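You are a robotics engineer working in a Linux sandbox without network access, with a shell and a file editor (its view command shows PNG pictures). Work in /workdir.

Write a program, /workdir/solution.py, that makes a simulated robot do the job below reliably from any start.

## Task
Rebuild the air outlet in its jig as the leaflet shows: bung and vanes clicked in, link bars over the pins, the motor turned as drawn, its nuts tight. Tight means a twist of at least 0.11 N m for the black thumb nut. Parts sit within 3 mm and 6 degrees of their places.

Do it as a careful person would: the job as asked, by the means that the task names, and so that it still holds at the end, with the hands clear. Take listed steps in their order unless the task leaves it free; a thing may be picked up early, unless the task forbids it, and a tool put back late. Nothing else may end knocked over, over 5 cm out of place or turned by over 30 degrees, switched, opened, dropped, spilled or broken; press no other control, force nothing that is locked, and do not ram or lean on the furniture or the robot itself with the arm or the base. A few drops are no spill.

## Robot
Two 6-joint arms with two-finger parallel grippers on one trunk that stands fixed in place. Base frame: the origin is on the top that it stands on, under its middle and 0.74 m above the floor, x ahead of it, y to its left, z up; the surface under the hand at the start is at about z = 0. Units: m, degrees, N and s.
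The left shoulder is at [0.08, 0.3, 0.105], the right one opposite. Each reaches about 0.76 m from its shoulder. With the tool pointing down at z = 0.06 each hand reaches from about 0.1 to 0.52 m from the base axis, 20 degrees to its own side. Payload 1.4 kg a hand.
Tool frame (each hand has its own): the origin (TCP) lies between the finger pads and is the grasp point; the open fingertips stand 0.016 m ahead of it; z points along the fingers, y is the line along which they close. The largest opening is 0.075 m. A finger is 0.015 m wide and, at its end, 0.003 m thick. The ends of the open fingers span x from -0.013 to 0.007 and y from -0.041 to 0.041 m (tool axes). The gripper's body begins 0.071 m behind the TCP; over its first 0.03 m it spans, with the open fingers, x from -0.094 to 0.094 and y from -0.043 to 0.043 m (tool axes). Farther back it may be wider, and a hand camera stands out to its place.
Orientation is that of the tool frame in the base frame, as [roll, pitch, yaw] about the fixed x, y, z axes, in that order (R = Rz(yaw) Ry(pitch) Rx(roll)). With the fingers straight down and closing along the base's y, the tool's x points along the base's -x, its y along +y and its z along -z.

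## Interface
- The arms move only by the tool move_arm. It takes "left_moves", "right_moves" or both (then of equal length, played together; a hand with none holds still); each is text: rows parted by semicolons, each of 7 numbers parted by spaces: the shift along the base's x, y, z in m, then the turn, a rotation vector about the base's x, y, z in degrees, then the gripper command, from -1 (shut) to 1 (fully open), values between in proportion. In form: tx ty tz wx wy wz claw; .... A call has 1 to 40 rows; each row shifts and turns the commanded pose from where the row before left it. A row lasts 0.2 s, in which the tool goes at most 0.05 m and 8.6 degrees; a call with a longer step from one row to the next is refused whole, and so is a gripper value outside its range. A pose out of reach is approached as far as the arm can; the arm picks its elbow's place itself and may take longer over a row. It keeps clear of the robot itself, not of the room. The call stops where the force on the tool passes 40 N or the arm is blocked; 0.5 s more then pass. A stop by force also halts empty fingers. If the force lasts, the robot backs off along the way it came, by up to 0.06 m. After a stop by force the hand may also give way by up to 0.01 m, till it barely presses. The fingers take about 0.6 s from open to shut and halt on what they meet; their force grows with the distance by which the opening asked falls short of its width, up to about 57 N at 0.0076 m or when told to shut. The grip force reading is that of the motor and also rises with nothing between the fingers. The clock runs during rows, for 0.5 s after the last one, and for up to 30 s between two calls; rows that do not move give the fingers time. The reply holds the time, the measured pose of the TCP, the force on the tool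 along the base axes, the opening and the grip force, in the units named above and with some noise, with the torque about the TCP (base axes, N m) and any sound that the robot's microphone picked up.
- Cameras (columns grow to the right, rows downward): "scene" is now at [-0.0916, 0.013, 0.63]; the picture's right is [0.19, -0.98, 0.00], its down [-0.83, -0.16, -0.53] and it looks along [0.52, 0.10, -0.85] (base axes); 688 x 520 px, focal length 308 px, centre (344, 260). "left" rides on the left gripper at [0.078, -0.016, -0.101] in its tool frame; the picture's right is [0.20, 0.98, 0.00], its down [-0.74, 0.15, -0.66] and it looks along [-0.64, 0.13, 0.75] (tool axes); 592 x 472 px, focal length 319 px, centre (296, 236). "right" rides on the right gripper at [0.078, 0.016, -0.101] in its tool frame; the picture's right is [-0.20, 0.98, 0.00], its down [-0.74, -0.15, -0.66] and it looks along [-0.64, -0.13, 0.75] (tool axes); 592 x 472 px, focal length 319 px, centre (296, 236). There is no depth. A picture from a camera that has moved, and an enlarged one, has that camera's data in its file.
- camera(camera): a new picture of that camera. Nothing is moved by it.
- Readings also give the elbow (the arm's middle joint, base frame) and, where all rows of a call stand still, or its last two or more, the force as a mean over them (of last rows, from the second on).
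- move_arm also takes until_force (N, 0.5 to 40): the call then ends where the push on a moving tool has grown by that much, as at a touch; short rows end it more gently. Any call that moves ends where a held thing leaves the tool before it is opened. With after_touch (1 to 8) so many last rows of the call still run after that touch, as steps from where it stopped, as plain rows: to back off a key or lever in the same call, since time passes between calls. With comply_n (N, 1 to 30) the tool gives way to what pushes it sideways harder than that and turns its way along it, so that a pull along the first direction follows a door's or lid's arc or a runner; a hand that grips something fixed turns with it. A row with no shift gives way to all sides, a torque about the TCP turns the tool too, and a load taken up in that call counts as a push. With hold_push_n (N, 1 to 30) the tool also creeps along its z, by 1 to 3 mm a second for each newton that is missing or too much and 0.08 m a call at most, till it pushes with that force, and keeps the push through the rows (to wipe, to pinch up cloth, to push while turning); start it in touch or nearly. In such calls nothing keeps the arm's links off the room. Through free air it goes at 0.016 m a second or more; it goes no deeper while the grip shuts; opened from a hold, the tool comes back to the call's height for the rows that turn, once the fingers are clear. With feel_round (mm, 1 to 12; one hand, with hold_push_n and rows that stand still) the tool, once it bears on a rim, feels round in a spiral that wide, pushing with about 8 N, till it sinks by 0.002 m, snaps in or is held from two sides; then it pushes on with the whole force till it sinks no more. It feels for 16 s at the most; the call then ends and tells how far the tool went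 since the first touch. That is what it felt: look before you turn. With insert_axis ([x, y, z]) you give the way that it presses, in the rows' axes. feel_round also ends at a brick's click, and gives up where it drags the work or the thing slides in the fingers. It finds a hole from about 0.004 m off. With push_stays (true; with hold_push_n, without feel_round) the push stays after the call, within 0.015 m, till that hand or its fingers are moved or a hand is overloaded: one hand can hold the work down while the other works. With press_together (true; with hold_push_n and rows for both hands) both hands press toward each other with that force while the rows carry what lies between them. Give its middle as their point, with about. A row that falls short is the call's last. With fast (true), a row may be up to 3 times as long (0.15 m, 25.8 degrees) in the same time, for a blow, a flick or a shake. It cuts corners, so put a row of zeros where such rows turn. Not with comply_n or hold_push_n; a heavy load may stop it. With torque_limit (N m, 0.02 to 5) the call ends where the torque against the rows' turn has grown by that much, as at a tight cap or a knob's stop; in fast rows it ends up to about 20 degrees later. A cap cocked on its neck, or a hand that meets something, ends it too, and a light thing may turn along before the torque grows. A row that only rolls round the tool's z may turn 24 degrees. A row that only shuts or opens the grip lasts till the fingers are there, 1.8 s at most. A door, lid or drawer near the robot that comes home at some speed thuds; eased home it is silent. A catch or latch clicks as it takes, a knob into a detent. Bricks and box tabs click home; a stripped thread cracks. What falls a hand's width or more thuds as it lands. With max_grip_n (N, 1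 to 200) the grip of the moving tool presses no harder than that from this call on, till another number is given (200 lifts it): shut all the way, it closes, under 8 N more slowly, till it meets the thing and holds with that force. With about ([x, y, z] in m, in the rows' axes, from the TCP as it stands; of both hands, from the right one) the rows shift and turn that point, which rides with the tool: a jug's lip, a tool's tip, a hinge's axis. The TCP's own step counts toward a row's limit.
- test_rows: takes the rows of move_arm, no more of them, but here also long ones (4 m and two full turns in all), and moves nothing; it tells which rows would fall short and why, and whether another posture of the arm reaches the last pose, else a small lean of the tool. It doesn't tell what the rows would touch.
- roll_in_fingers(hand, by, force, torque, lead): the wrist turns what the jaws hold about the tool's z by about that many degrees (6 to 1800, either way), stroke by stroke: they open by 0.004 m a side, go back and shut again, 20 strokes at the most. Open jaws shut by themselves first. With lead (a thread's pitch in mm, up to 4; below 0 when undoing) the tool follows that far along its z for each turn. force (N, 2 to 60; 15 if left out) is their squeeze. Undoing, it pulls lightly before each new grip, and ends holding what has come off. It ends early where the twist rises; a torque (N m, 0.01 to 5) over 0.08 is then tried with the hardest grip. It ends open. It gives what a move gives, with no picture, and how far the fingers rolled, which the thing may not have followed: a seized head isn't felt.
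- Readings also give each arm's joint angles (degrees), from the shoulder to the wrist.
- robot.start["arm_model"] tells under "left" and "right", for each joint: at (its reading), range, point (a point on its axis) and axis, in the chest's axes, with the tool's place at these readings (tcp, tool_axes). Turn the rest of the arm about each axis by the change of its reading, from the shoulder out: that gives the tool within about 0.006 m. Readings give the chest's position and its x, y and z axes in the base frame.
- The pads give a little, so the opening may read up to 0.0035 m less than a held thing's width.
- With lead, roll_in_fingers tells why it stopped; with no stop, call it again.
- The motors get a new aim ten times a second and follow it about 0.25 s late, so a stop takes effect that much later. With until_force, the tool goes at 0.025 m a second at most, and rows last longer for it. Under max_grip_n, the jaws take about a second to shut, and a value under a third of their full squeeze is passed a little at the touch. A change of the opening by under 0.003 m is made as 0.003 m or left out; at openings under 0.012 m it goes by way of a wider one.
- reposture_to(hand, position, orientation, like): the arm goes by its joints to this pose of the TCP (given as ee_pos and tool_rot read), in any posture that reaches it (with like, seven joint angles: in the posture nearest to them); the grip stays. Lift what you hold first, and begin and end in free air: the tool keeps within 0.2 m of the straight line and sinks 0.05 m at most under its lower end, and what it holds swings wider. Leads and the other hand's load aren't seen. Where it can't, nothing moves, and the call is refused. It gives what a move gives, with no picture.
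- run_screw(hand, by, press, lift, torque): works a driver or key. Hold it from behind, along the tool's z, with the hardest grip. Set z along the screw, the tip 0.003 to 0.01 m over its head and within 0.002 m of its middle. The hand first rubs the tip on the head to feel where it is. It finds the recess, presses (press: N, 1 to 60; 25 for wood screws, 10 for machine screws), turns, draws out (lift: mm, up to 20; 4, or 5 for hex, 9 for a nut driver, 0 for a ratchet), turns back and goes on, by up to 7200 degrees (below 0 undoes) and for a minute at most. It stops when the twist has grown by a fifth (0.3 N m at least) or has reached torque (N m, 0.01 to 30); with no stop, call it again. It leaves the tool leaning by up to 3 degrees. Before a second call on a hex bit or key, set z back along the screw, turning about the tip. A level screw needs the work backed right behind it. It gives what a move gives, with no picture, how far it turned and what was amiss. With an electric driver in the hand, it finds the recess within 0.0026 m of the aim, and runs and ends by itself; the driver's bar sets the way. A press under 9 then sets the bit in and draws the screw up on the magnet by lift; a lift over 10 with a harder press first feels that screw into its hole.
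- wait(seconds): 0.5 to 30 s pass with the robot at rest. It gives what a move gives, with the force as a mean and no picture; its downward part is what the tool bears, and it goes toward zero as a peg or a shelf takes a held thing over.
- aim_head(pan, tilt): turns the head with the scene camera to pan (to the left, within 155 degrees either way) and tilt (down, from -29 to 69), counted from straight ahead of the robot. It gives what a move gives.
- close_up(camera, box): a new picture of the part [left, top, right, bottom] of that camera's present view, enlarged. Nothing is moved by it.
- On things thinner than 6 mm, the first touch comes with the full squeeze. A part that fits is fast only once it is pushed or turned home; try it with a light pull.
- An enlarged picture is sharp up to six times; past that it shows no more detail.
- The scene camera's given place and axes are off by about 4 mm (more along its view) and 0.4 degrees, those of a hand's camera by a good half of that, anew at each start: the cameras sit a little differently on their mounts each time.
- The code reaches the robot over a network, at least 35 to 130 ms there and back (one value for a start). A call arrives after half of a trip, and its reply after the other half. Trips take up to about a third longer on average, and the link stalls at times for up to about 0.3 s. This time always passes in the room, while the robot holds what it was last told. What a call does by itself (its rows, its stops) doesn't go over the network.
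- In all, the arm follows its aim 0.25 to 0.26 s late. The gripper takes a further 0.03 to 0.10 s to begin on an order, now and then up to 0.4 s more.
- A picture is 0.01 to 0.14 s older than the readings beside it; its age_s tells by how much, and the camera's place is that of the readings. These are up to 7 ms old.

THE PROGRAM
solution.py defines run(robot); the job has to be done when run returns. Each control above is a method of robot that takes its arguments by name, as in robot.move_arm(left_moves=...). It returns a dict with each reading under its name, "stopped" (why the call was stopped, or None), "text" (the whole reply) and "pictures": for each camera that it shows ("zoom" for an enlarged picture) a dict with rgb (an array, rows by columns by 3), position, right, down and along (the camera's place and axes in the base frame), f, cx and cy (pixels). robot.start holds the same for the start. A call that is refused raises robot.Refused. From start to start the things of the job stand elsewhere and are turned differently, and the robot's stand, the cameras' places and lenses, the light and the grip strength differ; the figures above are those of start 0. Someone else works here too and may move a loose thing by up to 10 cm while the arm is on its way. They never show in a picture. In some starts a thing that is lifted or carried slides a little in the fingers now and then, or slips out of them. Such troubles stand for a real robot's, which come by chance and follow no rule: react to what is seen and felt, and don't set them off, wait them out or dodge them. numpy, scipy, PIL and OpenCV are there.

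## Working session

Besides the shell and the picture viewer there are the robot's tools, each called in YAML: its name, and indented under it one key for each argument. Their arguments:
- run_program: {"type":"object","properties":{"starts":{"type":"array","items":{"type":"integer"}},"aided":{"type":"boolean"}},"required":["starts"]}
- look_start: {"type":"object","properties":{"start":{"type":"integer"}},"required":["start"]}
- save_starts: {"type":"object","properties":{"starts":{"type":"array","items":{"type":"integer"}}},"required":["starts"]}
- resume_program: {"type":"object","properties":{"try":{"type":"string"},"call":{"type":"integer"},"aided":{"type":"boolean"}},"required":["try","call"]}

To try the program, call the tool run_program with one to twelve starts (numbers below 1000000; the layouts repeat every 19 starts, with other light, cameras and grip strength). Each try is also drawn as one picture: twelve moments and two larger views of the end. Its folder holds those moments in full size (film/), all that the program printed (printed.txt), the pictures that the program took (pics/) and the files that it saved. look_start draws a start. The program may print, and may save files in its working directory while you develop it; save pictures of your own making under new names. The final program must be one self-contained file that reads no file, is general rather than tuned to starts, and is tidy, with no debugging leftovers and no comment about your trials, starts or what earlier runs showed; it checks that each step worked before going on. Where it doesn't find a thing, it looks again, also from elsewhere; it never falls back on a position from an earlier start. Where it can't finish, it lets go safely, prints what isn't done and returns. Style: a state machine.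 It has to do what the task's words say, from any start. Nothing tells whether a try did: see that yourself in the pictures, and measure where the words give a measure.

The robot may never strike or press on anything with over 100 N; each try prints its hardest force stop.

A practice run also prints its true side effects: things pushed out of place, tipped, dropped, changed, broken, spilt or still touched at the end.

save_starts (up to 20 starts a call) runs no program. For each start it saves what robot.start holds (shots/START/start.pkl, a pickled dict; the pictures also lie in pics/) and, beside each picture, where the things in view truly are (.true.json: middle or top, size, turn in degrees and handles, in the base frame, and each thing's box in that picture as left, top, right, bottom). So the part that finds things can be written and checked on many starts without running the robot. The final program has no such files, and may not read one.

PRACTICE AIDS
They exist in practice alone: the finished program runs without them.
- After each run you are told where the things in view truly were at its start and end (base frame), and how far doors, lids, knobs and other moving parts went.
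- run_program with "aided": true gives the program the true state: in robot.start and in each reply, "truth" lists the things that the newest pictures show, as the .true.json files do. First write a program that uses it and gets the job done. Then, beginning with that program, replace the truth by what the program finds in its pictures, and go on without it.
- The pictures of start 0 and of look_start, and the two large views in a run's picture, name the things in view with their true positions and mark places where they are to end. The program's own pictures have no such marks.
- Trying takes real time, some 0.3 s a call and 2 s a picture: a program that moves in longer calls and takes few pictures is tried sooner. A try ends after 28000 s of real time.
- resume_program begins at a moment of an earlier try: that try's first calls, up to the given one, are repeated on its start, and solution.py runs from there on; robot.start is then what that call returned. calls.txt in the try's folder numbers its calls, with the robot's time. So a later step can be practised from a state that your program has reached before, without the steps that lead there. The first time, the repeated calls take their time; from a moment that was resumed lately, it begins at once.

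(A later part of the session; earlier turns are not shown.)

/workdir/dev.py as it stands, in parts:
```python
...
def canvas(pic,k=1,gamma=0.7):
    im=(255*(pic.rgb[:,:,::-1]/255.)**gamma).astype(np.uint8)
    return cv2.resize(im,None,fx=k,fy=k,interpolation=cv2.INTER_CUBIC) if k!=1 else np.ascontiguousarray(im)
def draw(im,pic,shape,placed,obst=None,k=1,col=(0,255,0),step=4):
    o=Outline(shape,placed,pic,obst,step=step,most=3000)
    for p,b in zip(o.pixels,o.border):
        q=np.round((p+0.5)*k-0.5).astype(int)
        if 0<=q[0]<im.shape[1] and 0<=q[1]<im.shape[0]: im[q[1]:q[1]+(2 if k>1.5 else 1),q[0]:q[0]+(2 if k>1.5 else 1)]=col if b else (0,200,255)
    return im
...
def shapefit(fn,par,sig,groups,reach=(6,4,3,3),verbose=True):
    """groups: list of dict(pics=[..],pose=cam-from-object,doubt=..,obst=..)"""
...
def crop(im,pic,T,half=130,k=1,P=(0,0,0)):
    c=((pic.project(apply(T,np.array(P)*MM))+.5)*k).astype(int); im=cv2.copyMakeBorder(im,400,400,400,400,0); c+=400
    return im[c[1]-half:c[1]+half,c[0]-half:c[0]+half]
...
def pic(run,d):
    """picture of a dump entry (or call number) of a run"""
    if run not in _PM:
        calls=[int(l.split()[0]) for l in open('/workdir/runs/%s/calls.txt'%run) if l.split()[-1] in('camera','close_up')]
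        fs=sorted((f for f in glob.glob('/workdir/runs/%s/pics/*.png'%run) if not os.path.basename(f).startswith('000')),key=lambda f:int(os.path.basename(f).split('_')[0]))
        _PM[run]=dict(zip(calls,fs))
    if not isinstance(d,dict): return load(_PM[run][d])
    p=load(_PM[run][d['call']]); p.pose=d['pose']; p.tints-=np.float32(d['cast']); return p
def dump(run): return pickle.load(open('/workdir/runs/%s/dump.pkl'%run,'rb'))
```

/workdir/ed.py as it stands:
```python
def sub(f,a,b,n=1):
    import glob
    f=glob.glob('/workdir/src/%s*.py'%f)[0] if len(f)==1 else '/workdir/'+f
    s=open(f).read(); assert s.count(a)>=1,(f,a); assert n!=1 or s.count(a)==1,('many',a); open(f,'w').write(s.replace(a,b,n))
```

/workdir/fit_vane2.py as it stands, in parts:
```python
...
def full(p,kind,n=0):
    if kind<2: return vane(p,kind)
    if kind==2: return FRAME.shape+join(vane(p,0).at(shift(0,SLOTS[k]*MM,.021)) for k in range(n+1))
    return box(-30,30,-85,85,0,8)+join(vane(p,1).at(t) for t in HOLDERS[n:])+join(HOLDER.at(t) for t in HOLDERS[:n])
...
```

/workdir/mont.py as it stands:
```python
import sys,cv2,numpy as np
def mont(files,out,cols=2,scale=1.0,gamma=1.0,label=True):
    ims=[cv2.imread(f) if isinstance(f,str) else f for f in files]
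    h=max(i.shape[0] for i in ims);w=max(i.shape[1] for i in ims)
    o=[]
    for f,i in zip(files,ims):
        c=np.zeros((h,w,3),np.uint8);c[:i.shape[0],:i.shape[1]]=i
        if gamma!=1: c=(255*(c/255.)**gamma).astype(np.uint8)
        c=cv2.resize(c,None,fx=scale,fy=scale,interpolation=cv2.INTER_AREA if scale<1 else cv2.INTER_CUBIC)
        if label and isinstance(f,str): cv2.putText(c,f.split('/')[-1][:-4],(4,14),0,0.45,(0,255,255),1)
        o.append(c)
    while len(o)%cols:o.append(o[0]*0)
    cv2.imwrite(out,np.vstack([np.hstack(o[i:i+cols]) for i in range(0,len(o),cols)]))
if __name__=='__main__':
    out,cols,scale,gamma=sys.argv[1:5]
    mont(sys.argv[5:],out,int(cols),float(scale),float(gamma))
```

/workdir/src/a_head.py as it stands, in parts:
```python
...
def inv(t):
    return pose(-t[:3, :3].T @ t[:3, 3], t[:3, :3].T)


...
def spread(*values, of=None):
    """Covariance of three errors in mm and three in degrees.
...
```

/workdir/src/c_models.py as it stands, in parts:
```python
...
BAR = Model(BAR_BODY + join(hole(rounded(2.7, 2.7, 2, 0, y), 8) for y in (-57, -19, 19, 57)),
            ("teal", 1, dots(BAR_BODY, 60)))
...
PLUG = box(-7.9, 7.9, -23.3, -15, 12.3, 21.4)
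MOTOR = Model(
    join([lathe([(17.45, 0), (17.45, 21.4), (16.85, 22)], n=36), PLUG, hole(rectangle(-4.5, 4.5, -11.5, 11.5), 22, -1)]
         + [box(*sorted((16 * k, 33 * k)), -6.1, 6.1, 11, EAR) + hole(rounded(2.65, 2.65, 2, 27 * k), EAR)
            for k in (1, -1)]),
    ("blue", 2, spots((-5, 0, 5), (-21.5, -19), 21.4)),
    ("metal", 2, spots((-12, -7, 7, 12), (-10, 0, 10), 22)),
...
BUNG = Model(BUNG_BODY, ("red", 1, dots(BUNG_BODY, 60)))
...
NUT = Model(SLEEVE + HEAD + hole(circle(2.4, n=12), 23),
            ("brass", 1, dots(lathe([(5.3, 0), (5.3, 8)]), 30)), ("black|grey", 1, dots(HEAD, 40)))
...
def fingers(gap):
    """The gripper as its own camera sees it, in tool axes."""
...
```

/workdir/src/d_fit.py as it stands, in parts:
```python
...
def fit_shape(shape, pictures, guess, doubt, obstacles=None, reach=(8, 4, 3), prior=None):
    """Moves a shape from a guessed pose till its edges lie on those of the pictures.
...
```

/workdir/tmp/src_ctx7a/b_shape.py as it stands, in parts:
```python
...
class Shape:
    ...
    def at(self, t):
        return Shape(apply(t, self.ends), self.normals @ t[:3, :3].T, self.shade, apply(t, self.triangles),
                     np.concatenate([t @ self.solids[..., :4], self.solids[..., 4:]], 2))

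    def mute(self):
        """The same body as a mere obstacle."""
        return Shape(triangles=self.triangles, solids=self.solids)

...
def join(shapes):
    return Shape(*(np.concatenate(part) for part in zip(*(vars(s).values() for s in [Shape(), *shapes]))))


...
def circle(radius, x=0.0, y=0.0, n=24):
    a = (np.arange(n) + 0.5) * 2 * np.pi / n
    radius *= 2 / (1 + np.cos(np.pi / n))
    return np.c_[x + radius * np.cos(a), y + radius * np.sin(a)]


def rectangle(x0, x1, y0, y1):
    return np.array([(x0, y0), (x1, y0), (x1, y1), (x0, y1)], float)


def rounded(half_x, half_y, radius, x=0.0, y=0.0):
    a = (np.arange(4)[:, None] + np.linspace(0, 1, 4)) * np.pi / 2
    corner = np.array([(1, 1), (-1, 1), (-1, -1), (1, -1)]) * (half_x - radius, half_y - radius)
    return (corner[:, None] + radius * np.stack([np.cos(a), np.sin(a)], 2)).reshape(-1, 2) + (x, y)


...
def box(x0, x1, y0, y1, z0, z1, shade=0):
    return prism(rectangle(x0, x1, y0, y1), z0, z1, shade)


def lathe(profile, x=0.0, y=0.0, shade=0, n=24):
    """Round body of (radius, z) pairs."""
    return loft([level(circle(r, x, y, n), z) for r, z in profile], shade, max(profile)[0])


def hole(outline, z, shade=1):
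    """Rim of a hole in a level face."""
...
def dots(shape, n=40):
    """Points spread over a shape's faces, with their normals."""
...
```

View /workdir/tmp/m.png

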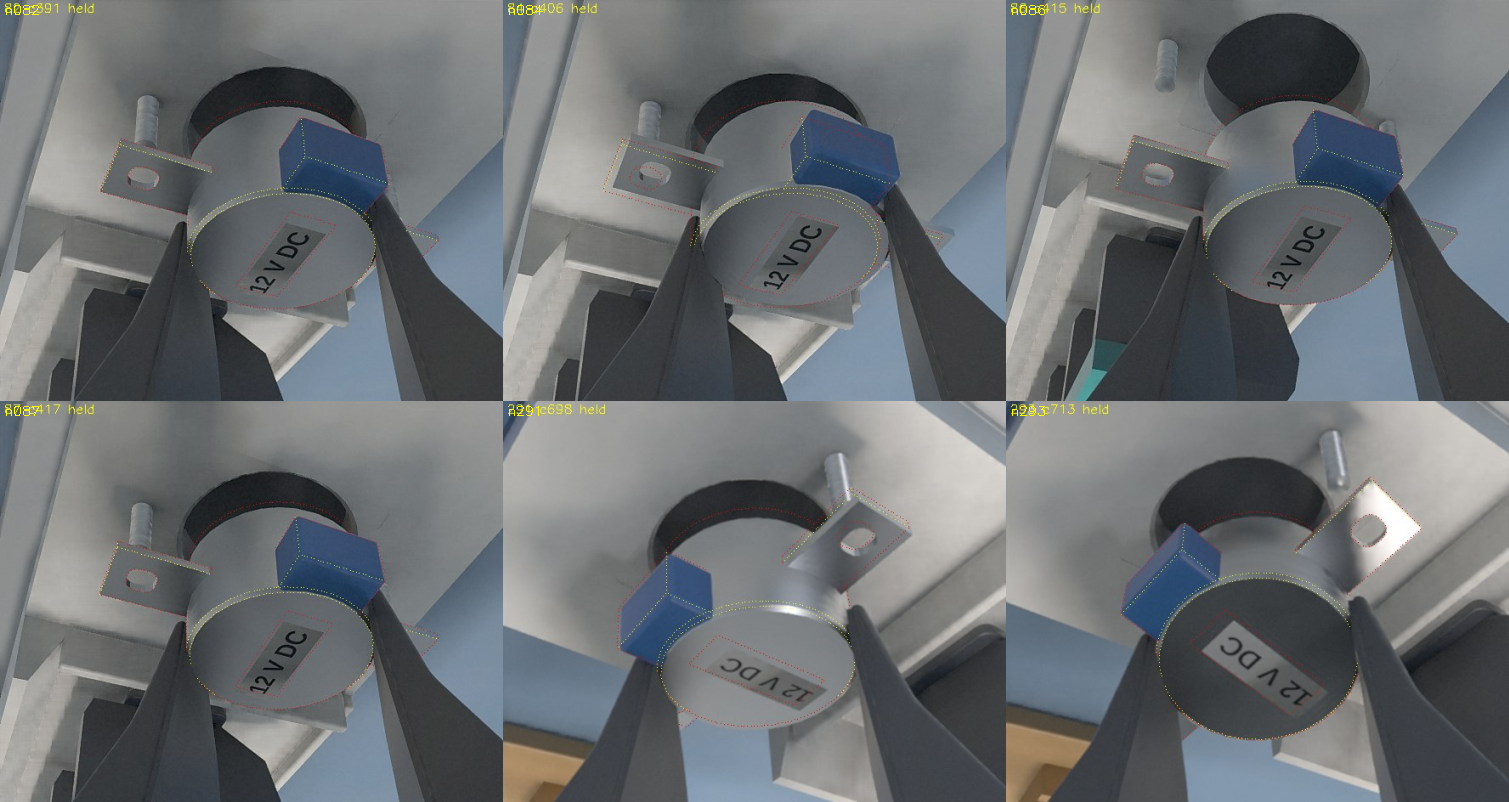

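```bash
cd /workdir; sed -n 1,187p src/b_shape.py | grep -E "^def |^class |    def |\"\"\"" ; cat > fit_motor.py <<'EOF'
from dev import *
def motor(p):
    R=p['R']
    return join([lathe([(R-p['c0r'],p['z0']),(R,p['z0']+p['c0']),(R,p['H']-p['c1']),(R-p['c1'],p['H'])],n=36),
      box(-p['px'],p['px'],-p['py'],-15,p['pz0'],p['pz1']),hole(rectangle(-p['lx'],p['lx'],-p['ly'],p['ly']),p['H'],-1)]
      +[box(*sorted((16*k,p['ex']*k)),-p['ey'],p['ey'],11,p['ez'])+hole(rounded(p['hx'],p['hy'],2,p['hc']*k),p['ez']) for k in (1,-1)])
par=dict(R=17.45,c0r=1.,c0=1.5,z0=0.5,H=22,c1=.6,px=7.9,py=23.3,pz0=12.3,pz1=21.4,lx=3.7,ly=10.5,ex=33,ey=6.1,ez=12.4,hx=2.65,hy=2.65,hc=27)
G=[]
for n in [20,21]+list(range(23,33)):
    run='023_start%d'%n; k=0
    for d in dump(run):
        if d.get('kind')!='motor': continue
        if d['what']=='held' and k<1:
            p=pic(run,d); p.cover=fingers(d['gap']).at(inv(d['mount'])).mute(); T=inv(d['mount'])@d['H']; k+=1
        elif d['what']=='fit' and d['ok'] and d['state'] in('pick',) and d['doubts'][0]<2:
            p=pic(run,d); p.cover=fingers(d['gap']).at(inv(d['mount'])).mute(); T=inv(d['pose'])@d['T']
        else: continue
        G.append(dict(pics=[p],pose=T,doubt=spread(1,1,1,1.5,1.5,2)))
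print(len(G))
par=shapefit(motor,par,{'*':1,'hc':0},G,reach=(8,6,4,3,3))
sh=motor(par); ims=[]
for g in G:
    p=g['pics'][0]; f=fit_shape(sh,[p],g['pose'],g['doubt'],None,(3,)); f0=fit_shape(MOTOR.shape,[p],g['pose'],g['doubt'],None,(5,3)); print('%.2f>%.2f'%(f0.support,f.support),end=' ')
    ims.append(crop(draw(canvas(p),p,sh,f.pose),p,f.pose,190,P=(0,0,14)))
cv2.imwrite('tmp/m.png',np.vstack([np.hstack(ims[:4]),np.hstack(ims[4:8])]))
EOF
python3 fit_motor.py
```

```text
class Shape:
    """Edges to look for in a picture, triangles that hide them, and solids to keep clear of.
    """
    def __init__(self, ends=(), normals=(), shade=(), triangles=(), solids=()):
    def __add__(self, other):
    def at(self, t):
    def mute(self):
        """The same body as a mere obstacle."""
    def lines(self):
    def only(self, test):
        """Keeps the edges whose middle (x, y, z in mm) passes the test."""
    def distance(self, points, radii=0.0, most=0.03):
        """How far balls keep from the solids; any distance beyond the most counts as that."""
def beyond(a, b):
    """Signed distance from a square corner, given those from its two sides."""
def join(shapes):
def solid(low, high, round_=0.0):
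    """A box to keep clear of, between two corners (m)."""
def cover(outline):
    """Splits a simple counter-clockwise polygon into triangles of indices."""
    def area(a, b, c):
def loft(rings, shade=0, round_=0.0):
    """Closed body through counter-clockwise rings of points (mm), from the bottom up."""
def level(outline, z):
def circle(radius, x=0.0, y=0.0, n=24):
def rectangle(x0, x1, y0, y1):
def rounded(half_x, half_y, radius, x=0.0, y=0.0):
def prism(outline, z0, z1, shade=0):
def box(x0, x1, y0, y1, z0, z1, shade=0):
def lathe(profile, x=0.0, y=0.0, shade=0, n=24):
    """Round body of (radius, z) pairs."""
def hole(outline, z, shade=1):
    """Rim of a hole in a level face."""
def hull(points):
    """Convex obstacle round some points (mm)."""
def dots(shape, n=40):
    """Points spread over a shape's faces, with their normals."""
def spots(xs, ys, z):
    """A grid of points (mm) on a level face."""
def rim(half_x, half_y, away=9):
    """A patch of bare table round a board."""
class Model:
    """A shape with patches of colour: (name of the colour, weight, points and normals)."""
    def __init__(self, shape, *patches):
30
rms 0.49 inl 0.62 R=16.83(0.01) c0r=0.65(0.26) c0=0.68(0.22) z0=-1.44(0.21) H=20.59(0.02) c1=0.01(0.01) px=7.85(0.01) py=23.33(0.02) pz0=10.86(0.03) pz1=19.81(0.03) lx=4.03(0.01) ly=8.97(0.03) ex=33.10(0.02) ey=6.03(0.01) ez=11.01(0.02) hx=2.66(0.02) hy=2.64(0.02)
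0.37>0.88 0.32>0.64 0.41>0.84 0.43>0.66 0.27>0.76 0.30>0.65 0.64>0.73 0.44>0.71 0.68>0.90 0.49>0.80 0.47>0.84 0.41>0.87 0.42>0.67 0.73>0.72 0.58>0.79 0.68>0.58 0.63>0.78 0.62>0.76 0.72>0.62 0.60>0.84 0.54>0.73 0.37>0.92 0.66>0.74 0.25>0.45 0.66>0.84 0.57>0.81 0.67>0.86 0.31>0.76 0.33>0.82 0.35>0.70 
```

View /workdir/tmp/m.png

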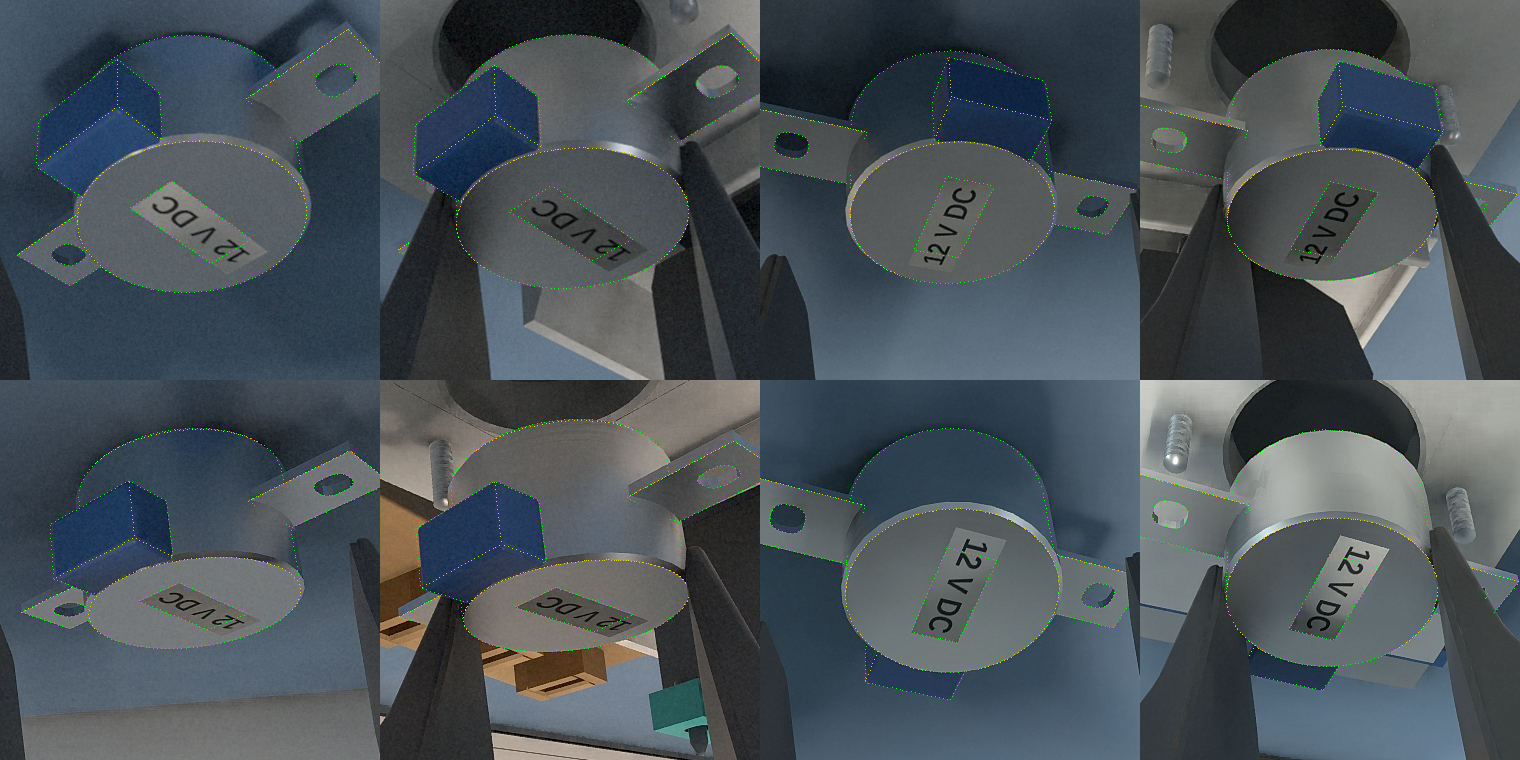

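```bash
cd /workdir; python3 - <<'EOF'
s=open('fit_motor.py').read()
s=s.replace("-p['ly'],p['ly'])","-p['ly'],p['ly1'])").replace("(R,p['H']-p['c1']),(R-p['c1'],p['H'])","(R,p['H']-p['c1']),(R-p['c1r'],p['H'])")
s=s.replace("c0r=1.,c0=1.5,z0=0.5,H=22,c1=.6,","c0r=1.,c0=1.,z0=0.,H=22,c1=.8,c1r=.7,").replace("lx=3.7,ly=10.5","lx=4,ly=9,ly1=13").replace("{'*':1,'hc':0}","{'*':.5,'hc':0,'ez':0,'R':0,'z0':0}").replace("reach=(8,6,4,3,3)","reach=(8,5,3,3,3)")
open('fit_motor.py','w').write(s)
EOF
python3 fit_motor.py
```

```text
30
rms 0.45 inl 0.64 c0r=1.30(0.03) c0=1.66(0.03) H=22.06(0.01) c1=1.02(0.04) c1r=0.69(0.01) px=7.89(0.01) py=23.34(0.02) pz0=12.38(0.03) pz1=21.25(0.03) lx=4.02(0.01) ly=8.99(0.03) ly1=13.02(0.03) ex=33.03(0.02) ey=6.08(0.01) hx=2.65(0.02) hy=2.64(0.02)
0.61>0.88 0.49>0.62 0.69>0.90 0.54>0.67 0.67>0.76 0.58>0.68 0.65>0.83 0.49>0.80 0.69>0.93 0.49>0.77 0.60>0.79 0.64>0.91 0.51>0.64 0.73>0.96 0.60>0.88 0.68>0.85 0.63>0.65 0.62>0.62 0.74>0.88 0.61>0.92 0.57>0.96 0.63>0.90 0.68>0.76 0.48>0.60 0.66>0.87 0.57>0.85 0.68>0.88 0.65>0.76 0.58>0.80 0.54>0.70 
```

View /workdir/tmp/m.png

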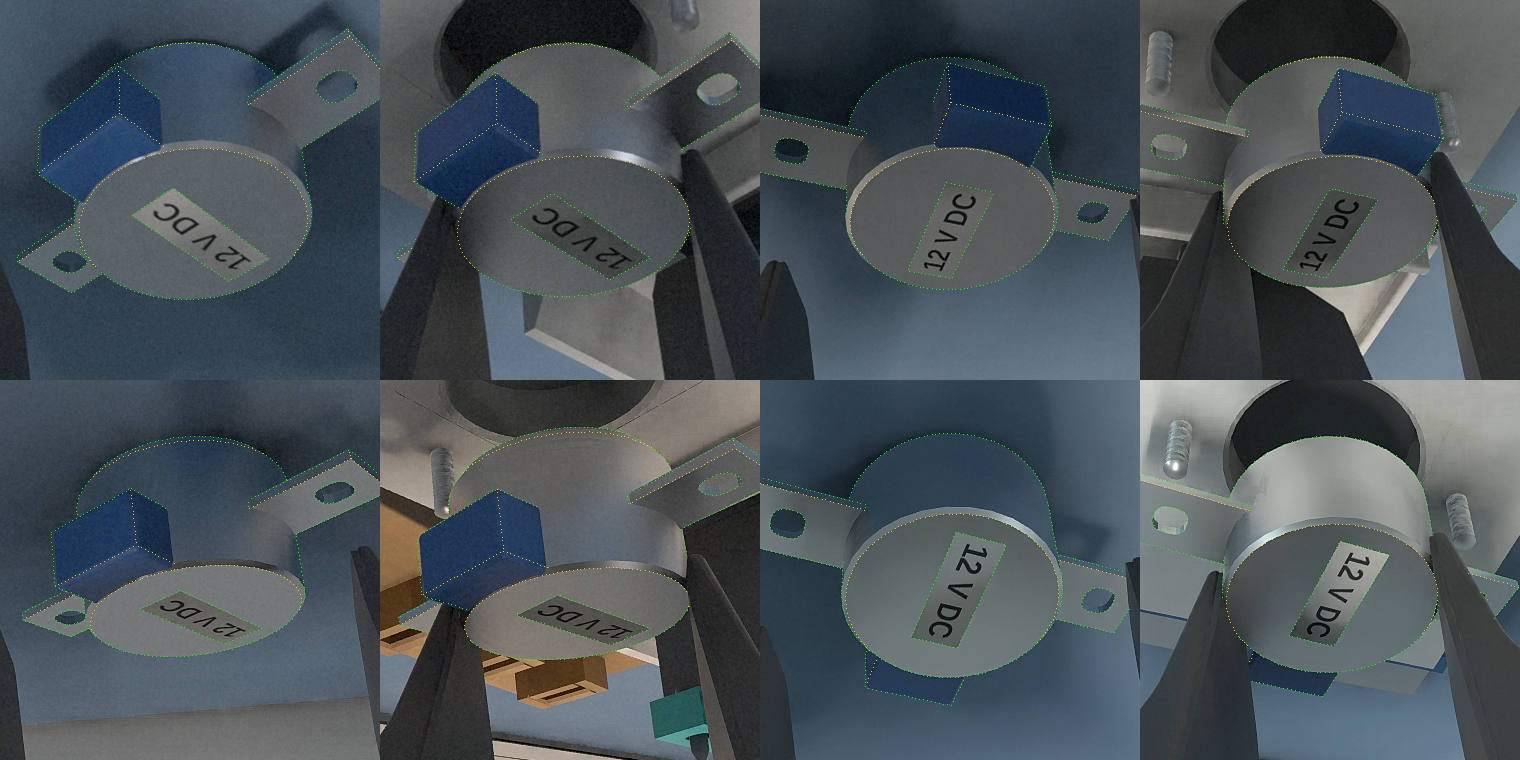

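```bash
cd /workdir; grep -n "def hole" -A12 src/b_shape.py; cat > fit_more.py <<'EOF'
from dev import *
import sys
def nut(p): return join([lathe([(p['r'],0),(p['r'],p['h'])]),lathe([(p['R']-p['c0'],p['h']),(p['R'],p['h']+p['c0']),(p['R'],p['H']-p['c1']),(p['R']-p['c1'],p['H'])]),hole(circle(p['b'],n=12),p['H'])])
def bar(p): return box(-p['w'],p['w'],-p['l'],p['l'],0,p['h'])+join(hole(rounded(p['hx'],p['hy'],2,0,y),p['h']) for y in (-57,-19,19,57))
def bung(p): return join([lathe([(p['r0'],0),(p['r1'],p['z1']),(p['r1'],10.6)]),lathe([(p['r2'],10.6),(p['r2'],p['z2'])]),lathe([(p['r3'],p['z2']),(p['r3'],p['H']-p['c']),(p['r3']-p['c'],p['H'])])])
J={'nut':(nut,dict(r=5.3,h=12,R=9,c0=.2,c1=.2,H=23,b=2.4),{'*':.5,'H':0},NUT),'link bar':(bar,dict(w=6,l=65,h=8,hx=2.7,hy=2.7),{'*':.5},BAR),'bung':(bung,dict(r0=5.6,r1=6.9,z1=2.1,r2=11,z2=13.7,r3=8,H=26,c=.7),{'*':.5,'H':0},BUNG)}
ims=[]
for kind,(fn,par,sig,M) in J.items():
    G=[]
    for n in [20,21]+list(range(23,33)):
        run='023_start%d'%n; k=0
        for d in dump(run):
            if d.get('kind')!=kind or k>2: continue
            if d['what']=='held': T=inv(d['mount'])@d['H']
            elif d['what']=='fit' and d['ok'] and d['state'] in('pick',) and d['doubts'][0]<2: T=inv(d['pose'])@d['T']
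            else: continue
            p=pic(run,d); p.cover=fingers(d['gap']).at(inv(d['mount'])).mute(); k+=1
            G.append(dict(pics=[p],pose=T,doubt=spread(1,1,1,1.5,1.5,2)))
    par=shapefit(fn,par,sig,G,reach=(5,3,3,3)); sh=fn(par); a=[];row=[]
    for g in G:
        p=g['pics'][0]; f=fit_shape(sh,[p],g['pose'],g['doubt'],None,(3,)); f0=fit_shape(M.shape,[p],g['pose'],g['doubt'],None,(5,3)); a.append((f0.support,f.support))
        row.append(crop(draw(canvas(p),p,sh,f.pose),p,f.pose,125,P=(0,0,10)))
    print(kind,np.percentile(a,[0,10,50],axis=0).T); ims.append(np.hstack(row[:18:3]))
cv2.imwrite('tmp/m.png',np.vstack(ims))
EOF
python3 fit_more.py; for n in 21 25 27 28 30; do k=$(grep -n "link bar 1 pick" runs/023_start$n/log.txt | head -1 | cut -d: -f1); echo == $n; grep "WORLD link" runs/023_start$n/log.txt | cut -c1-100; sed -n "$k,$((k+4))p" runs/023_start$n/log.txt | cut -c1-170; done
```

```text
138:def hole(outline, z, shade=1):
139-    """Rim of a hole in a level face."""
140-    ring = level(outline, z) * MM
141-    ahead = np.roll(ring, -1, 0)
142-    wall = unit(np.cross(EZ, ahead - ring))
143-    return Shape(np.stack([ring, ahead], 1), np.stack([np.tile(EZ, (len(ring), 1)), wall], 1),
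144-                 np.full(len(ring), 2 * shade))
145-
146-
147-def hull(points):
148-    """Convex obstacle round some points (mm)."""
149-    points = np.array(points, float) * MM
150-    h = ConvexHull(points)
rms 0.57 inl 0.64 r=5.52(0.01) h=12.03(0.02) R=8.92(0.01) c0=0.07(0.02) c1=-0.01(0.01) b=2.25(0.02)
nut [[0.6  0.67 0.8 ]
 [0.67 0.76 0.85]]
rms 0.31 inl 0.77 w=6.02(0.01) l=65.00(0.03) h=8.01(0.07) hx=2.70(0.02) hy=2.74(0.02)
link bar [[0.91 0.94 0.98]
 [0.88 0.95 0.98]]
rms 0.34 inl 0.67 r0=5.47(0.03) r1=6.97(0.03) z1=2.56(0.08) r2=11.00(0.01) z2=13.58(0.01) r3=8.00(0.01) c=1.00(0.01)
bung [[0.79 0.82 0.94]
 [0.79 0.83 0.93]]
== 21
  82 WORLD link board None
  82 WORLD link bar (array([329.5, 463.7,   4. ]), -146)
  82 WORLD link bar (array([297.5, 438.8,   4. ]), -144)
 376 link bar 1 pick t664 real741 right F[ 0.9 -0.7 -1.8] gap 34.3
 380    fit link bar NO sup 0.71 n132 col 0.57 sh 0.67 at [318.3 435.1  20.1] yaw 34 up 1.00 moved [-25.3 -17.1  16.1   3.3  -0.4  -0.5] n108
 380 link bar 1 find t677 real748 left F[ 1.2 -0.4  1.9] gap 34.3
 381    frame True 0.97 n112 tcp moved [ 0.3 -0.3 -0.4] [-0.   0.1  0.1] 
 381   survey left [261.9 529.9 150. ] walls [ 800. -560.  680.] lost ['link board', 'link bar']
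== 25
 107 WORLD link board None
 107 WORLD link bar (array([386.4, 457.8,   4. ]), -169)
 107 WORLD link bar (array([375. , 417.8,   4. ]), 10)
 327 link bar 1 pick t551 real662 right F[ 1.  -1.2 -3.2] gap 33.5
 331    fit link bar NO sup 0.45 n62 col 0.47 sh 0.67 at [360.8 445.2   9.1] yaw -169 up 1.00 moved [27.5  7.6  5.1 -0.4 -0.8 -0.1] n122
 331 link bar 1 find t564 real671 left F[-4.  -2.6 -1. ] gap 33.5
 332    frame False 0.00 n0 tcp moved [0. 0. 0.] [0. 0. 0.] n123
 332   survey left [412.5 411.9 154.8] walls [ 780. -620.  620.] lost ['link board', 'link bar']
== 27
  96 WORLD link board None
  96 WORLD link bar (array([280.8, 403.8,   4. ]), 159)
  96 WORLD link bar (array([213.6, 424.5,   4. ]), 159)
 352 link bar 1 pick t632 real717 right F[ 1.2 -0.5 -2.2] gap 34.4
 356    fit link bar NO sup 0.39 n63 col 0.83 sh 0.72 at [232.9 418.4   1.3] yaw 159 up 1.00 moved [-20.3  -1.2  -2.7   0.9  -0.1   0.3] n116
 356 link bar 1 find t644 real724 left F[0.8 0.2 2.1] gap 34.4
 357    frame False 0.00 n0 tcp moved [0. 0. 0.] [0. 0. 0.] n117
 357   survey left [197.7 335.1 157.4] walls [ 780. -620.  620.] lost ['link board', 'link bar']
== 28
 100 WORLD link board None
 100 WORLD link bar (array([406.9, 421.8,   4. ]), -168)
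 100 WORLD link bar (array([356.8, 412.1,   4. ]), -168)
 357 link bar 1 pick t615 real711 right F[-0.1  0.  -2.3] gap 34.6
 361    fit link bar OK sup 0.76 n139 col 0.99 sh 1.00 at [387.2 417.9   2. ] yaw -169 up 1.00 moved [20.  -0.3 -2.   0.1  1.4 -0.8] n116
 361 link bar 1 plan t628 real720 left F[-4.4 -2.4 -0.7] gap 34.6
 361   move left final cost 2.4 to [339.9 111.6  61. ] lean 5>5
 361 link bar 1 pick t628 real720 left F[-4.4 -2.4 -0.7] gap 34.6
== 30
 109 WORLD link board None
 109 WORLD link bar (array([281.2, 369.7,   4. ]), -163)
 109 WORLD link bar (array([229.2, 387.7,   4. ]), -163)
 315 link bar 1 pick t578 real684 right F[ 0.8 -1.4 -1.7] gap 34.3
 319    fit link bar NO sup 0.46 n75 col 0.48 sh 0.72 at [211.4 392.8  19.3] yaw 17 up 1.00 moved [-15.5   9.9  15.3  -1.9   0.5   0. ] n123
 319 link bar 1 find t590 real690 left F[0.8 0.  2.1] gap 34.3
 320    frame False 1.00 n18 tcp moved [0. 0. 0.] [0. 0. 0.] n124
 320   survey left [188.3 476.  162.5] walls [ 740. -660.  580.] lost ['link board', 'link bar']
```

View /workdir/tmp/m.png

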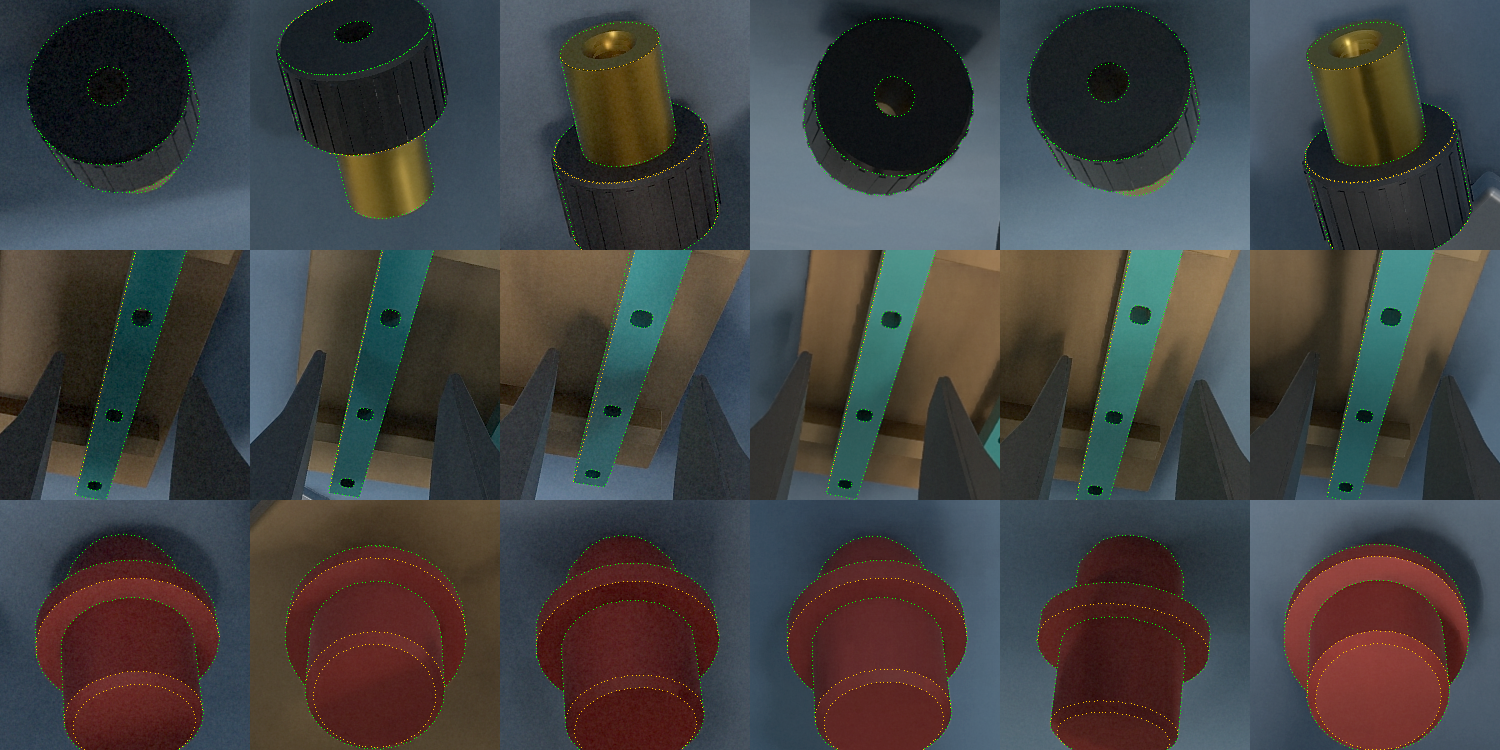

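```bash
cd /workdir; python3 - <<'EOF'
from ed import sub
sub('c','lathe([(5.3, 0), (5.3, 12)]), lathe([(9, 12), (9, 23)])','lathe([(5.5, 0), (5.5, 12)]), lathe([(8.95, 12), (8.95, 23)])')
sub('c','hole(circle(2.4, n=12), 23)','hole(circle(2.25, n=12), 23)')
sub('c','dots(lathe([(5.3, 0), (5.3, 8)]), 30)','dots(lathe([(5.5, 0), (5.5, 8)]), 30)')
sub('c','''lathe([(5.6, 0), (6.9, 2.1), (6.9, 10.6)]), lathe([(11, 10.6), (11, 13.7)]),
                  lathe([(8, 13.7), (8, 25.3), (7.3, 26)])''','''lathe([(5.5, 0), (7, 2.5), (7, 10.6)]), lathe([(11, 10.6), (11, 13.6)]),
                  lathe([(8, 13.6), (8, 25), (7, 26)])''')
sub('c','PLUG = box(-7.9, 7.9, -23.3, -15, 12.3, 21.4)','PLUG = box(-7.9, 7.9, -23.3, -15, 12.4, 21.3)')
sub('c','''    join([lathe([(17.45, 0), (17.45, 21.4), (16.85, 22)], n=36), PLUG, hole(rectangle(-4.5, 4.5, -11.5, 11.5), 22, -1)]''','''    join([lathe([(16.15, 0), (17.45, 1.7), (17.45, 21), (16.75, 22)], n=36), PLUG,
          hole(rectangle(-4, 4, -9, 13), 22, dark=False)]''')
EOF
grep -n "shade" src/b_shape.py; for n in 21 25 27 28 30 31; do echo == $n; grep "fit link board" runs/023_start$n/log.txt | head -7 | cut -c1-160; done
```

```text
7:    Each edge has two ends, the normals of its two faces, and a shade: +1 where the
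12:    def __init__(self, ends=(), normals=(), shade=(), triangles=(), solids=()):
15:        self.shade = np.reshape(shade, -1)
23:        return Shape(apply(t, self.ends), self.normals @ t[:3, :3].T, self.shade, apply(t, self.triangles),
31:        return Shape(self.ends, self.normals, self.shade)
36:        return Shape(self.ends[keep], self.normals[keep], self.shade[keep], self.triangles, self.solids)
87:def loft(rings, shade=0, round_=0.0):
101:    return Shape(ends, normals, np.full(len(ends), shade), np.concatenate(triangles),
125:def prism(outline, z0, z1, shade=0):
126:    return loft([level(outline, z0), level(outline, z1)], shade)
129:def box(x0, x1, y0, y1, z0, z1, shade=0):
130:    return prism(rectangle(x0, x1, y0, y1), z0, z1, shade)
133:def lathe(profile, x=0.0, y=0.0, shade=0, n=24):
135:    return loft([level(circle(r, x, y, n), z) for r, z in profile], shade, max(profile)[0])
138:def hole(outline, z, shade=1):
144:                 np.full(len(ring), 2 * shade))
== 21
   4    fit link board NO sup 0.41 n247 col 0.58 sh 0.74 at [ 279.9 -296.7    1.4] yaw -79 up 1.00 moved [ 6.1  1.2 -7.1  0.5 -1.7  2.6] n005
  12    fit link board NO sup 0.56 n30 col 0.39 sh 0.05 at [352.7 382.1   9.5] yaw -146 up 1.00 moved [-13.3 -16.7   1.   -0.1  -0.1 -18.4] n008
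  19    fit link board NO sup 0.70 n69 col 0.47 sh 0.13 at [308.4 412.1   6.4] yaw -146 up 1.00 moved [-3.5 -2.2 -2.1 -0.9  0.1  6.2] n015
  26    fit link board NO sup 0.98 n261 col 0.56 sh 0.29 at [307.4 410.3   6.5] yaw -146 up 1.00 moved [-3.2  0.7 -2.  -0.4 -0.2 -3.8] n016
  27    fit link board NO sup 0.57 n95 col 0.50 sh 0.31 at [299.5 374.9   5.6] yaw 124 up 1.00 moved [39.1 -0.7 -2.9 -1.5 -0.4  7.6] n017
  36    fit link board NO sup 0.30 n21 col 0.43 sh 0.16 at [294.5 413.2   6.2] yaw -2 up 1.00 moved [ 3.9 -8.5 -2.3  0.4 -0.1 -1.8] n024
  37    fit link board NO sup 0.20 n13 col 0.47 sh 0.10 at [371.8 384.8   7.1] yaw 173 up 1.00 moved [-4.7  4.1 -1.4 -0.7  0.2  3.9] n025
== 25
   4    fit link board NO sup 0.97 n155 col 0.52 sh 0.21 at [350.4 404.1   3.4] yaw 11 up 1.00 moved [ 3.7  6.8 -5.1  1.1  0.3 -0.1] n005
   5    fit link board NO sup 0.67 n63 col 0.46 sh 0.31 at [ 345.6 -368.     8. ] yaw -0 up 1.00 moved [-4.7 -7.9 -0.5  0.1  0.2 13.1] n006
   6    fit link board NO sup 0.09 n23 col 0.50 sh 0.40 at [389.7 357.3   8.8] yaw -122 up 1.00 moved [-5.7 -4.   0.3  0.1 -0.3 14.8] n007
  17    fit link board NO sup 0.93 n254 col 0.58 sh 0.47 at [351.2 404.9   0.9] yaw 10 up 1.00 moved [-2.7  1.1 -7.6  1.  -0.2  4.9] n014
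  18    fit link board NO sup 0.75 n6 col 0.35 sh 0.00 at [ 341.9 -350.5    8.2] yaw 85 up 1.00 moved [14.4 -0.  -0.3 -0.  -0.  -5.7] n015
  19    fit link board NO sup 0.22 n27 col 0.42 sh 0.40 at [326.5 409.1  10. ] yaw -75 up 1.00 moved [25.4 35.8  1.5  0.3  0.1  1.6] n016
  26    fit link board NO sup 0.56 n166 col 0.55 sh 0.40 at [ 347.1 -370.2    9.5] yaw 179 up 1.00 moved [-16.2   3.    1.    1.4  -1.    0.6] n022
== 27
   4    fit link board NO sup 0.77 n195 col 0.68 sh 0.56 at [255.1 406.9   2.5] yaw -21 up 1.00 moved [-0.6 -0.9 -6.   0.5 -0.2  0.8] n005
   5    fit link board NO sup 0.69 n121 col 0.44 sh 0.35 at [226.1 418.    2.3] yaw -21 up 1.00 moved [ 32.   -2.1  -6.2   0.6   0.2 -19.5] n006
   6    fit link board NO sup 0.09 n28 col 0.52 sh 0.50 at [205.9 367.9   9.6] yaw -64 up 1.00 moved [-8.3  2.6  1.1  0.3 -0.1 -7.2] n007
  18    fit link board NO sup 0.42 n157 col 0.73 sh 0.73 at [220.1 387.3  14.2] yaw 69 up 1.00 moved [ 0.8  1.   5.7 -0.7 -1.1  0.4] n017
  19    fit link board NO sup 0.47 n116 col 0.63 sh 0.56 at [266.6 437.2   4.1] yaw -21 up 1.00 moved [  0.7 -24.3  -4.4  -1.4  -0.1  -4. ] n018
  20    fit link board NO sup 0.28 n84 col 0.67 sh 0.81 at [268.  368.3  14.3] yaw 69 up 1.00 moved [33.5 -3.7  5.9  0.7 -0.9 -8.1] n019
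  29    fit link board NO sup 0.67 n172 col 0.54 sh 0.32 at [ 354.3 -389.7    3.5] yaw 178 up 1.00 moved [-13.1  10.   -5.    1.6  -1.3   4.3] n028
== 28
   6    fit link board NO sup 0.65 n260 col 0.95 sh 0.74 at [372.2 402.8   4.6] yaw 11 up 1.00 moved [ 3.   4.4 -3.9 -0.1 -0.2 -0.1] n007
   7    fit link board NO sup 0.57 n242 col 0.79 sh 0.76 at [ 340.  -374.1   20.4] yaw 180 up 1.00 moved [ 6.6  0.6 11.9  0.8  3.5 -4. ] n008
  21    fit link board NO sup 0.49 n275 col 0.74 sh 0.73 at [ 343.2 -371.6    8.3] yaw 180 up 1.00 moved [ 3.8  0.9 -0.2  0.4  3.2 -5.7] n017
  22    fit link board NO sup 0.71 n249 col 0.95 sh 0.74 at [371.1 401.1   6.1] yaw 11 up 1.00 moved [-2.5  3.8 -2.4 -0.2 -0.1  6.4] n018
  28    fit link board NO sup 0.67 n167 col 0.52 sh 0.29 at [ 333.8 -356.     1.5] yaw 88 up 1.00 moved [-13.3  -6.2  -7.    1.6   1.5  -4. ] n022
  29    fit link board NO sup 0.08 n22 col 0.45 sh 0.37 at [ 327.  -323.5   13.4] yaw 38 up 1.00 moved [  0.4 -12.9   4.9  -0.   -0.3  -3.7] n023
  35    fit link board NO sup 0.00 n0 col 0.38 sh 0.00 at [338.4 392.9  10.9] yaw 42 up 1.00 moved [-2.5 15.5  2.4 -0.4 -0.3  5.1] n027
== 30
   6    fit link board NO sup 0.99 n260 col 0.68 sh 0.39 at [253.4 356.1   6. ] yaw -163 up 1.00 moved [-2.5  1.9 -2.5 -0.7  0.6 -1. ] n007
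   7    fit link board NO sup 0.41 n171 col 0.49 sh 0.79 at [276.4 279.3   5.7] yaw -163 up 1.00 moved [-2.3 -0.7 -2.8 -0.1  0.5  0.9] n008
   8    fit link board NO sup 0.41 n108 col 0.48 sh 0.45 at [ 428.8 -282.4    8.7] yaw -174 up 1.00 moved [ 1.2 -1.7  0.2 -0.3  1.3 -4.6] n009
  22    fit link board NO sup 0.35 n145 col 0.73 sh 0.73 at [234.8 323.2  10.1] yaw -73 up 1.00 moved [ 3.6 -0.7  1.6  1.3  0.3  5.9] n020
  23    fit link board NO sup 0.31 n127 col 0.75 sh 0.82 at [278.6 337.4   6.8] yaw 107 up 1.00 moved [37.6  2.4 -1.6 -0.5 -0.6 -4.5] n021
  24    fit link board NO sup 0.33 n152 col 0.50 sh 0.56 at [ 425.9 -249.     6.3] yaw -174 up 1.00 moved [ 3.6 -3.  -2.2  1.   1.3 -5.8] n022
  36    fit link board NO sup 0.30 n67 col 0.49 sh 0.34 at [ 269.  -394.5    7.6] yaw -87 up 1.00 moved [ -6.2  -8.6  -0.9   0.8  -0.2 -11.9] n032
== 31
   4    fit link board NO sup 0.50 n203 col 0.71 sh 0.81 at [ 342.4 -452.2   18.9] yaw 1 up 1.00 moved [-3.5  8.8 10.4  1.4 -1.2  8.9] n005
   5    fit link board NO sup 0.85 n208 col 0.60 sh 0.32 at [454.5 284.5  10.9] yaw 177 up 1.00 moved [-4.1  3.4  2.4  0.2 -0.2 -0.6] n006
  18    fit link board NO sup 0.37 n220 col 0.76 sh 0.89 at [489.2 307.    0.1] yaw -93 up 1.00 moved [ 1.2  8.8 -8.4 -1.  -0.1  0.4] n017
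  19    fit link board NO sup 0.48 n225 col 0.65 sh 0.79 at [451.7 314.7  14.5] yaw -3 up 1.00 moved [  1.2 -29.6   6.   -0.3   1.5  -0.5] n018
  24    fit link board NO sup 0.85 n245 col 0.73 sh 0.34 at [457.8 288.7   5.5] yaw -2 up 1.00 moved [  7.4   3.3  -3.    0.5   0.2 -10.7] n021
  25    fit link board NO sup 0.41 n118 col 0.70 sh 0.52 at [427.6 263.2   7.9] yaw 88 up 1.00 moved [ -3.9 -30.5  -0.6   1.   -0.1   6.9] n022
  30    fit link board NO sup 0.47 n181 col 0.69 sh 0.74 at [486.4 256.4  -7.7] yaw -92 up 1.00 moved [  4.1   4.5 -16.2   1.7   1.    0.7] n023
```

```bash
cd /workdir; python3 - <<'EOF'
from ed import sub
sub('b','''def hole(outline, z, shade=1):
    """Rim of a hole in a level face."""''','''def hole(outline, z, dark=True):
    """Rim of a hole, or of a patch that need not be dark, in a level face."""''')
sub('b','np.full(len(ring), 2 * shade))','np.full(len(ring), 1 + dark))')
EOF
sed -n 1,12p src/b_shape.py; grep -n "shade\|, -1)" src/c_models.py src/d_fit.py; python3 mont.py tmp/m.png 3 0.85 1 runs/023_start21/n016.jpg runs/023_start25/n014.jpg runs/023_start27/n005.jpg runs/023_start28/n018.jpg runs/023_start30/n007.jpg runs/023_start31/n021.jpg
```

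```text
# --------------------------------------------------------------------------- shapes

class Shape:
    """Edges to look for in a picture, triangles that hide them, and solids to keep clear of.

    Each edge has two ends, the normals of its two faces, and a shade: +1 where the
    face seen is known to be brighter than what lies beyond, -1 darker, 0 unknown.
    Each solid is a box: its pose, then its half sizes and the radius of its upright edges.
    """

    def __init__(self, ends=(), normals=(), shade=(), triangles=(), solids=()):
src/c_models.py:64:            for k in (1, -1)]),
src/c_models.py:107:    for side in (1, -1):
src/c_models.py:109:                       for z, near, far, a, b in FINGER], -1).only(lambda x, y, z: z > -38)
src/c_models.py:139:                  for x in np.linspace(near - r, far + r, n) for side in (1, -1)]
src/d_fit.py:103:        return np.concatenate([xy, np.ones_like(xy[..., :1])], -1)
src/d_fit.py:106:        return np.all((pixels >= margin) & (pixels <= self.size - 1 - margin), -1)
src/d_fit.py:142:        rim = np.abs(shape.shade) == 2
src/d_fit.py:162:        self.across = unit(run[keep])[:, ::-1] * (1, -1)
src/d_fit.py:169:        self.shade = np.sign(shape.shade[self.edge]) * border
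src/d_fit.py:175:        along = self.across[:, ::-1] * (1, -1)
src/d_fit.py:183:        where = s[2:-2] + 0.5 * (a - c) / np.where(peak, a - 2 * b + c, -1)
src/d_fit.py:186:        wrong = self.shade[:, None] * brighter[:, 1:-1] > 0.5 * b
src/d_fit.py:276:    slides = 100 * slides.reshape(6, -1) / np.sqrt(len(outline.points))
```

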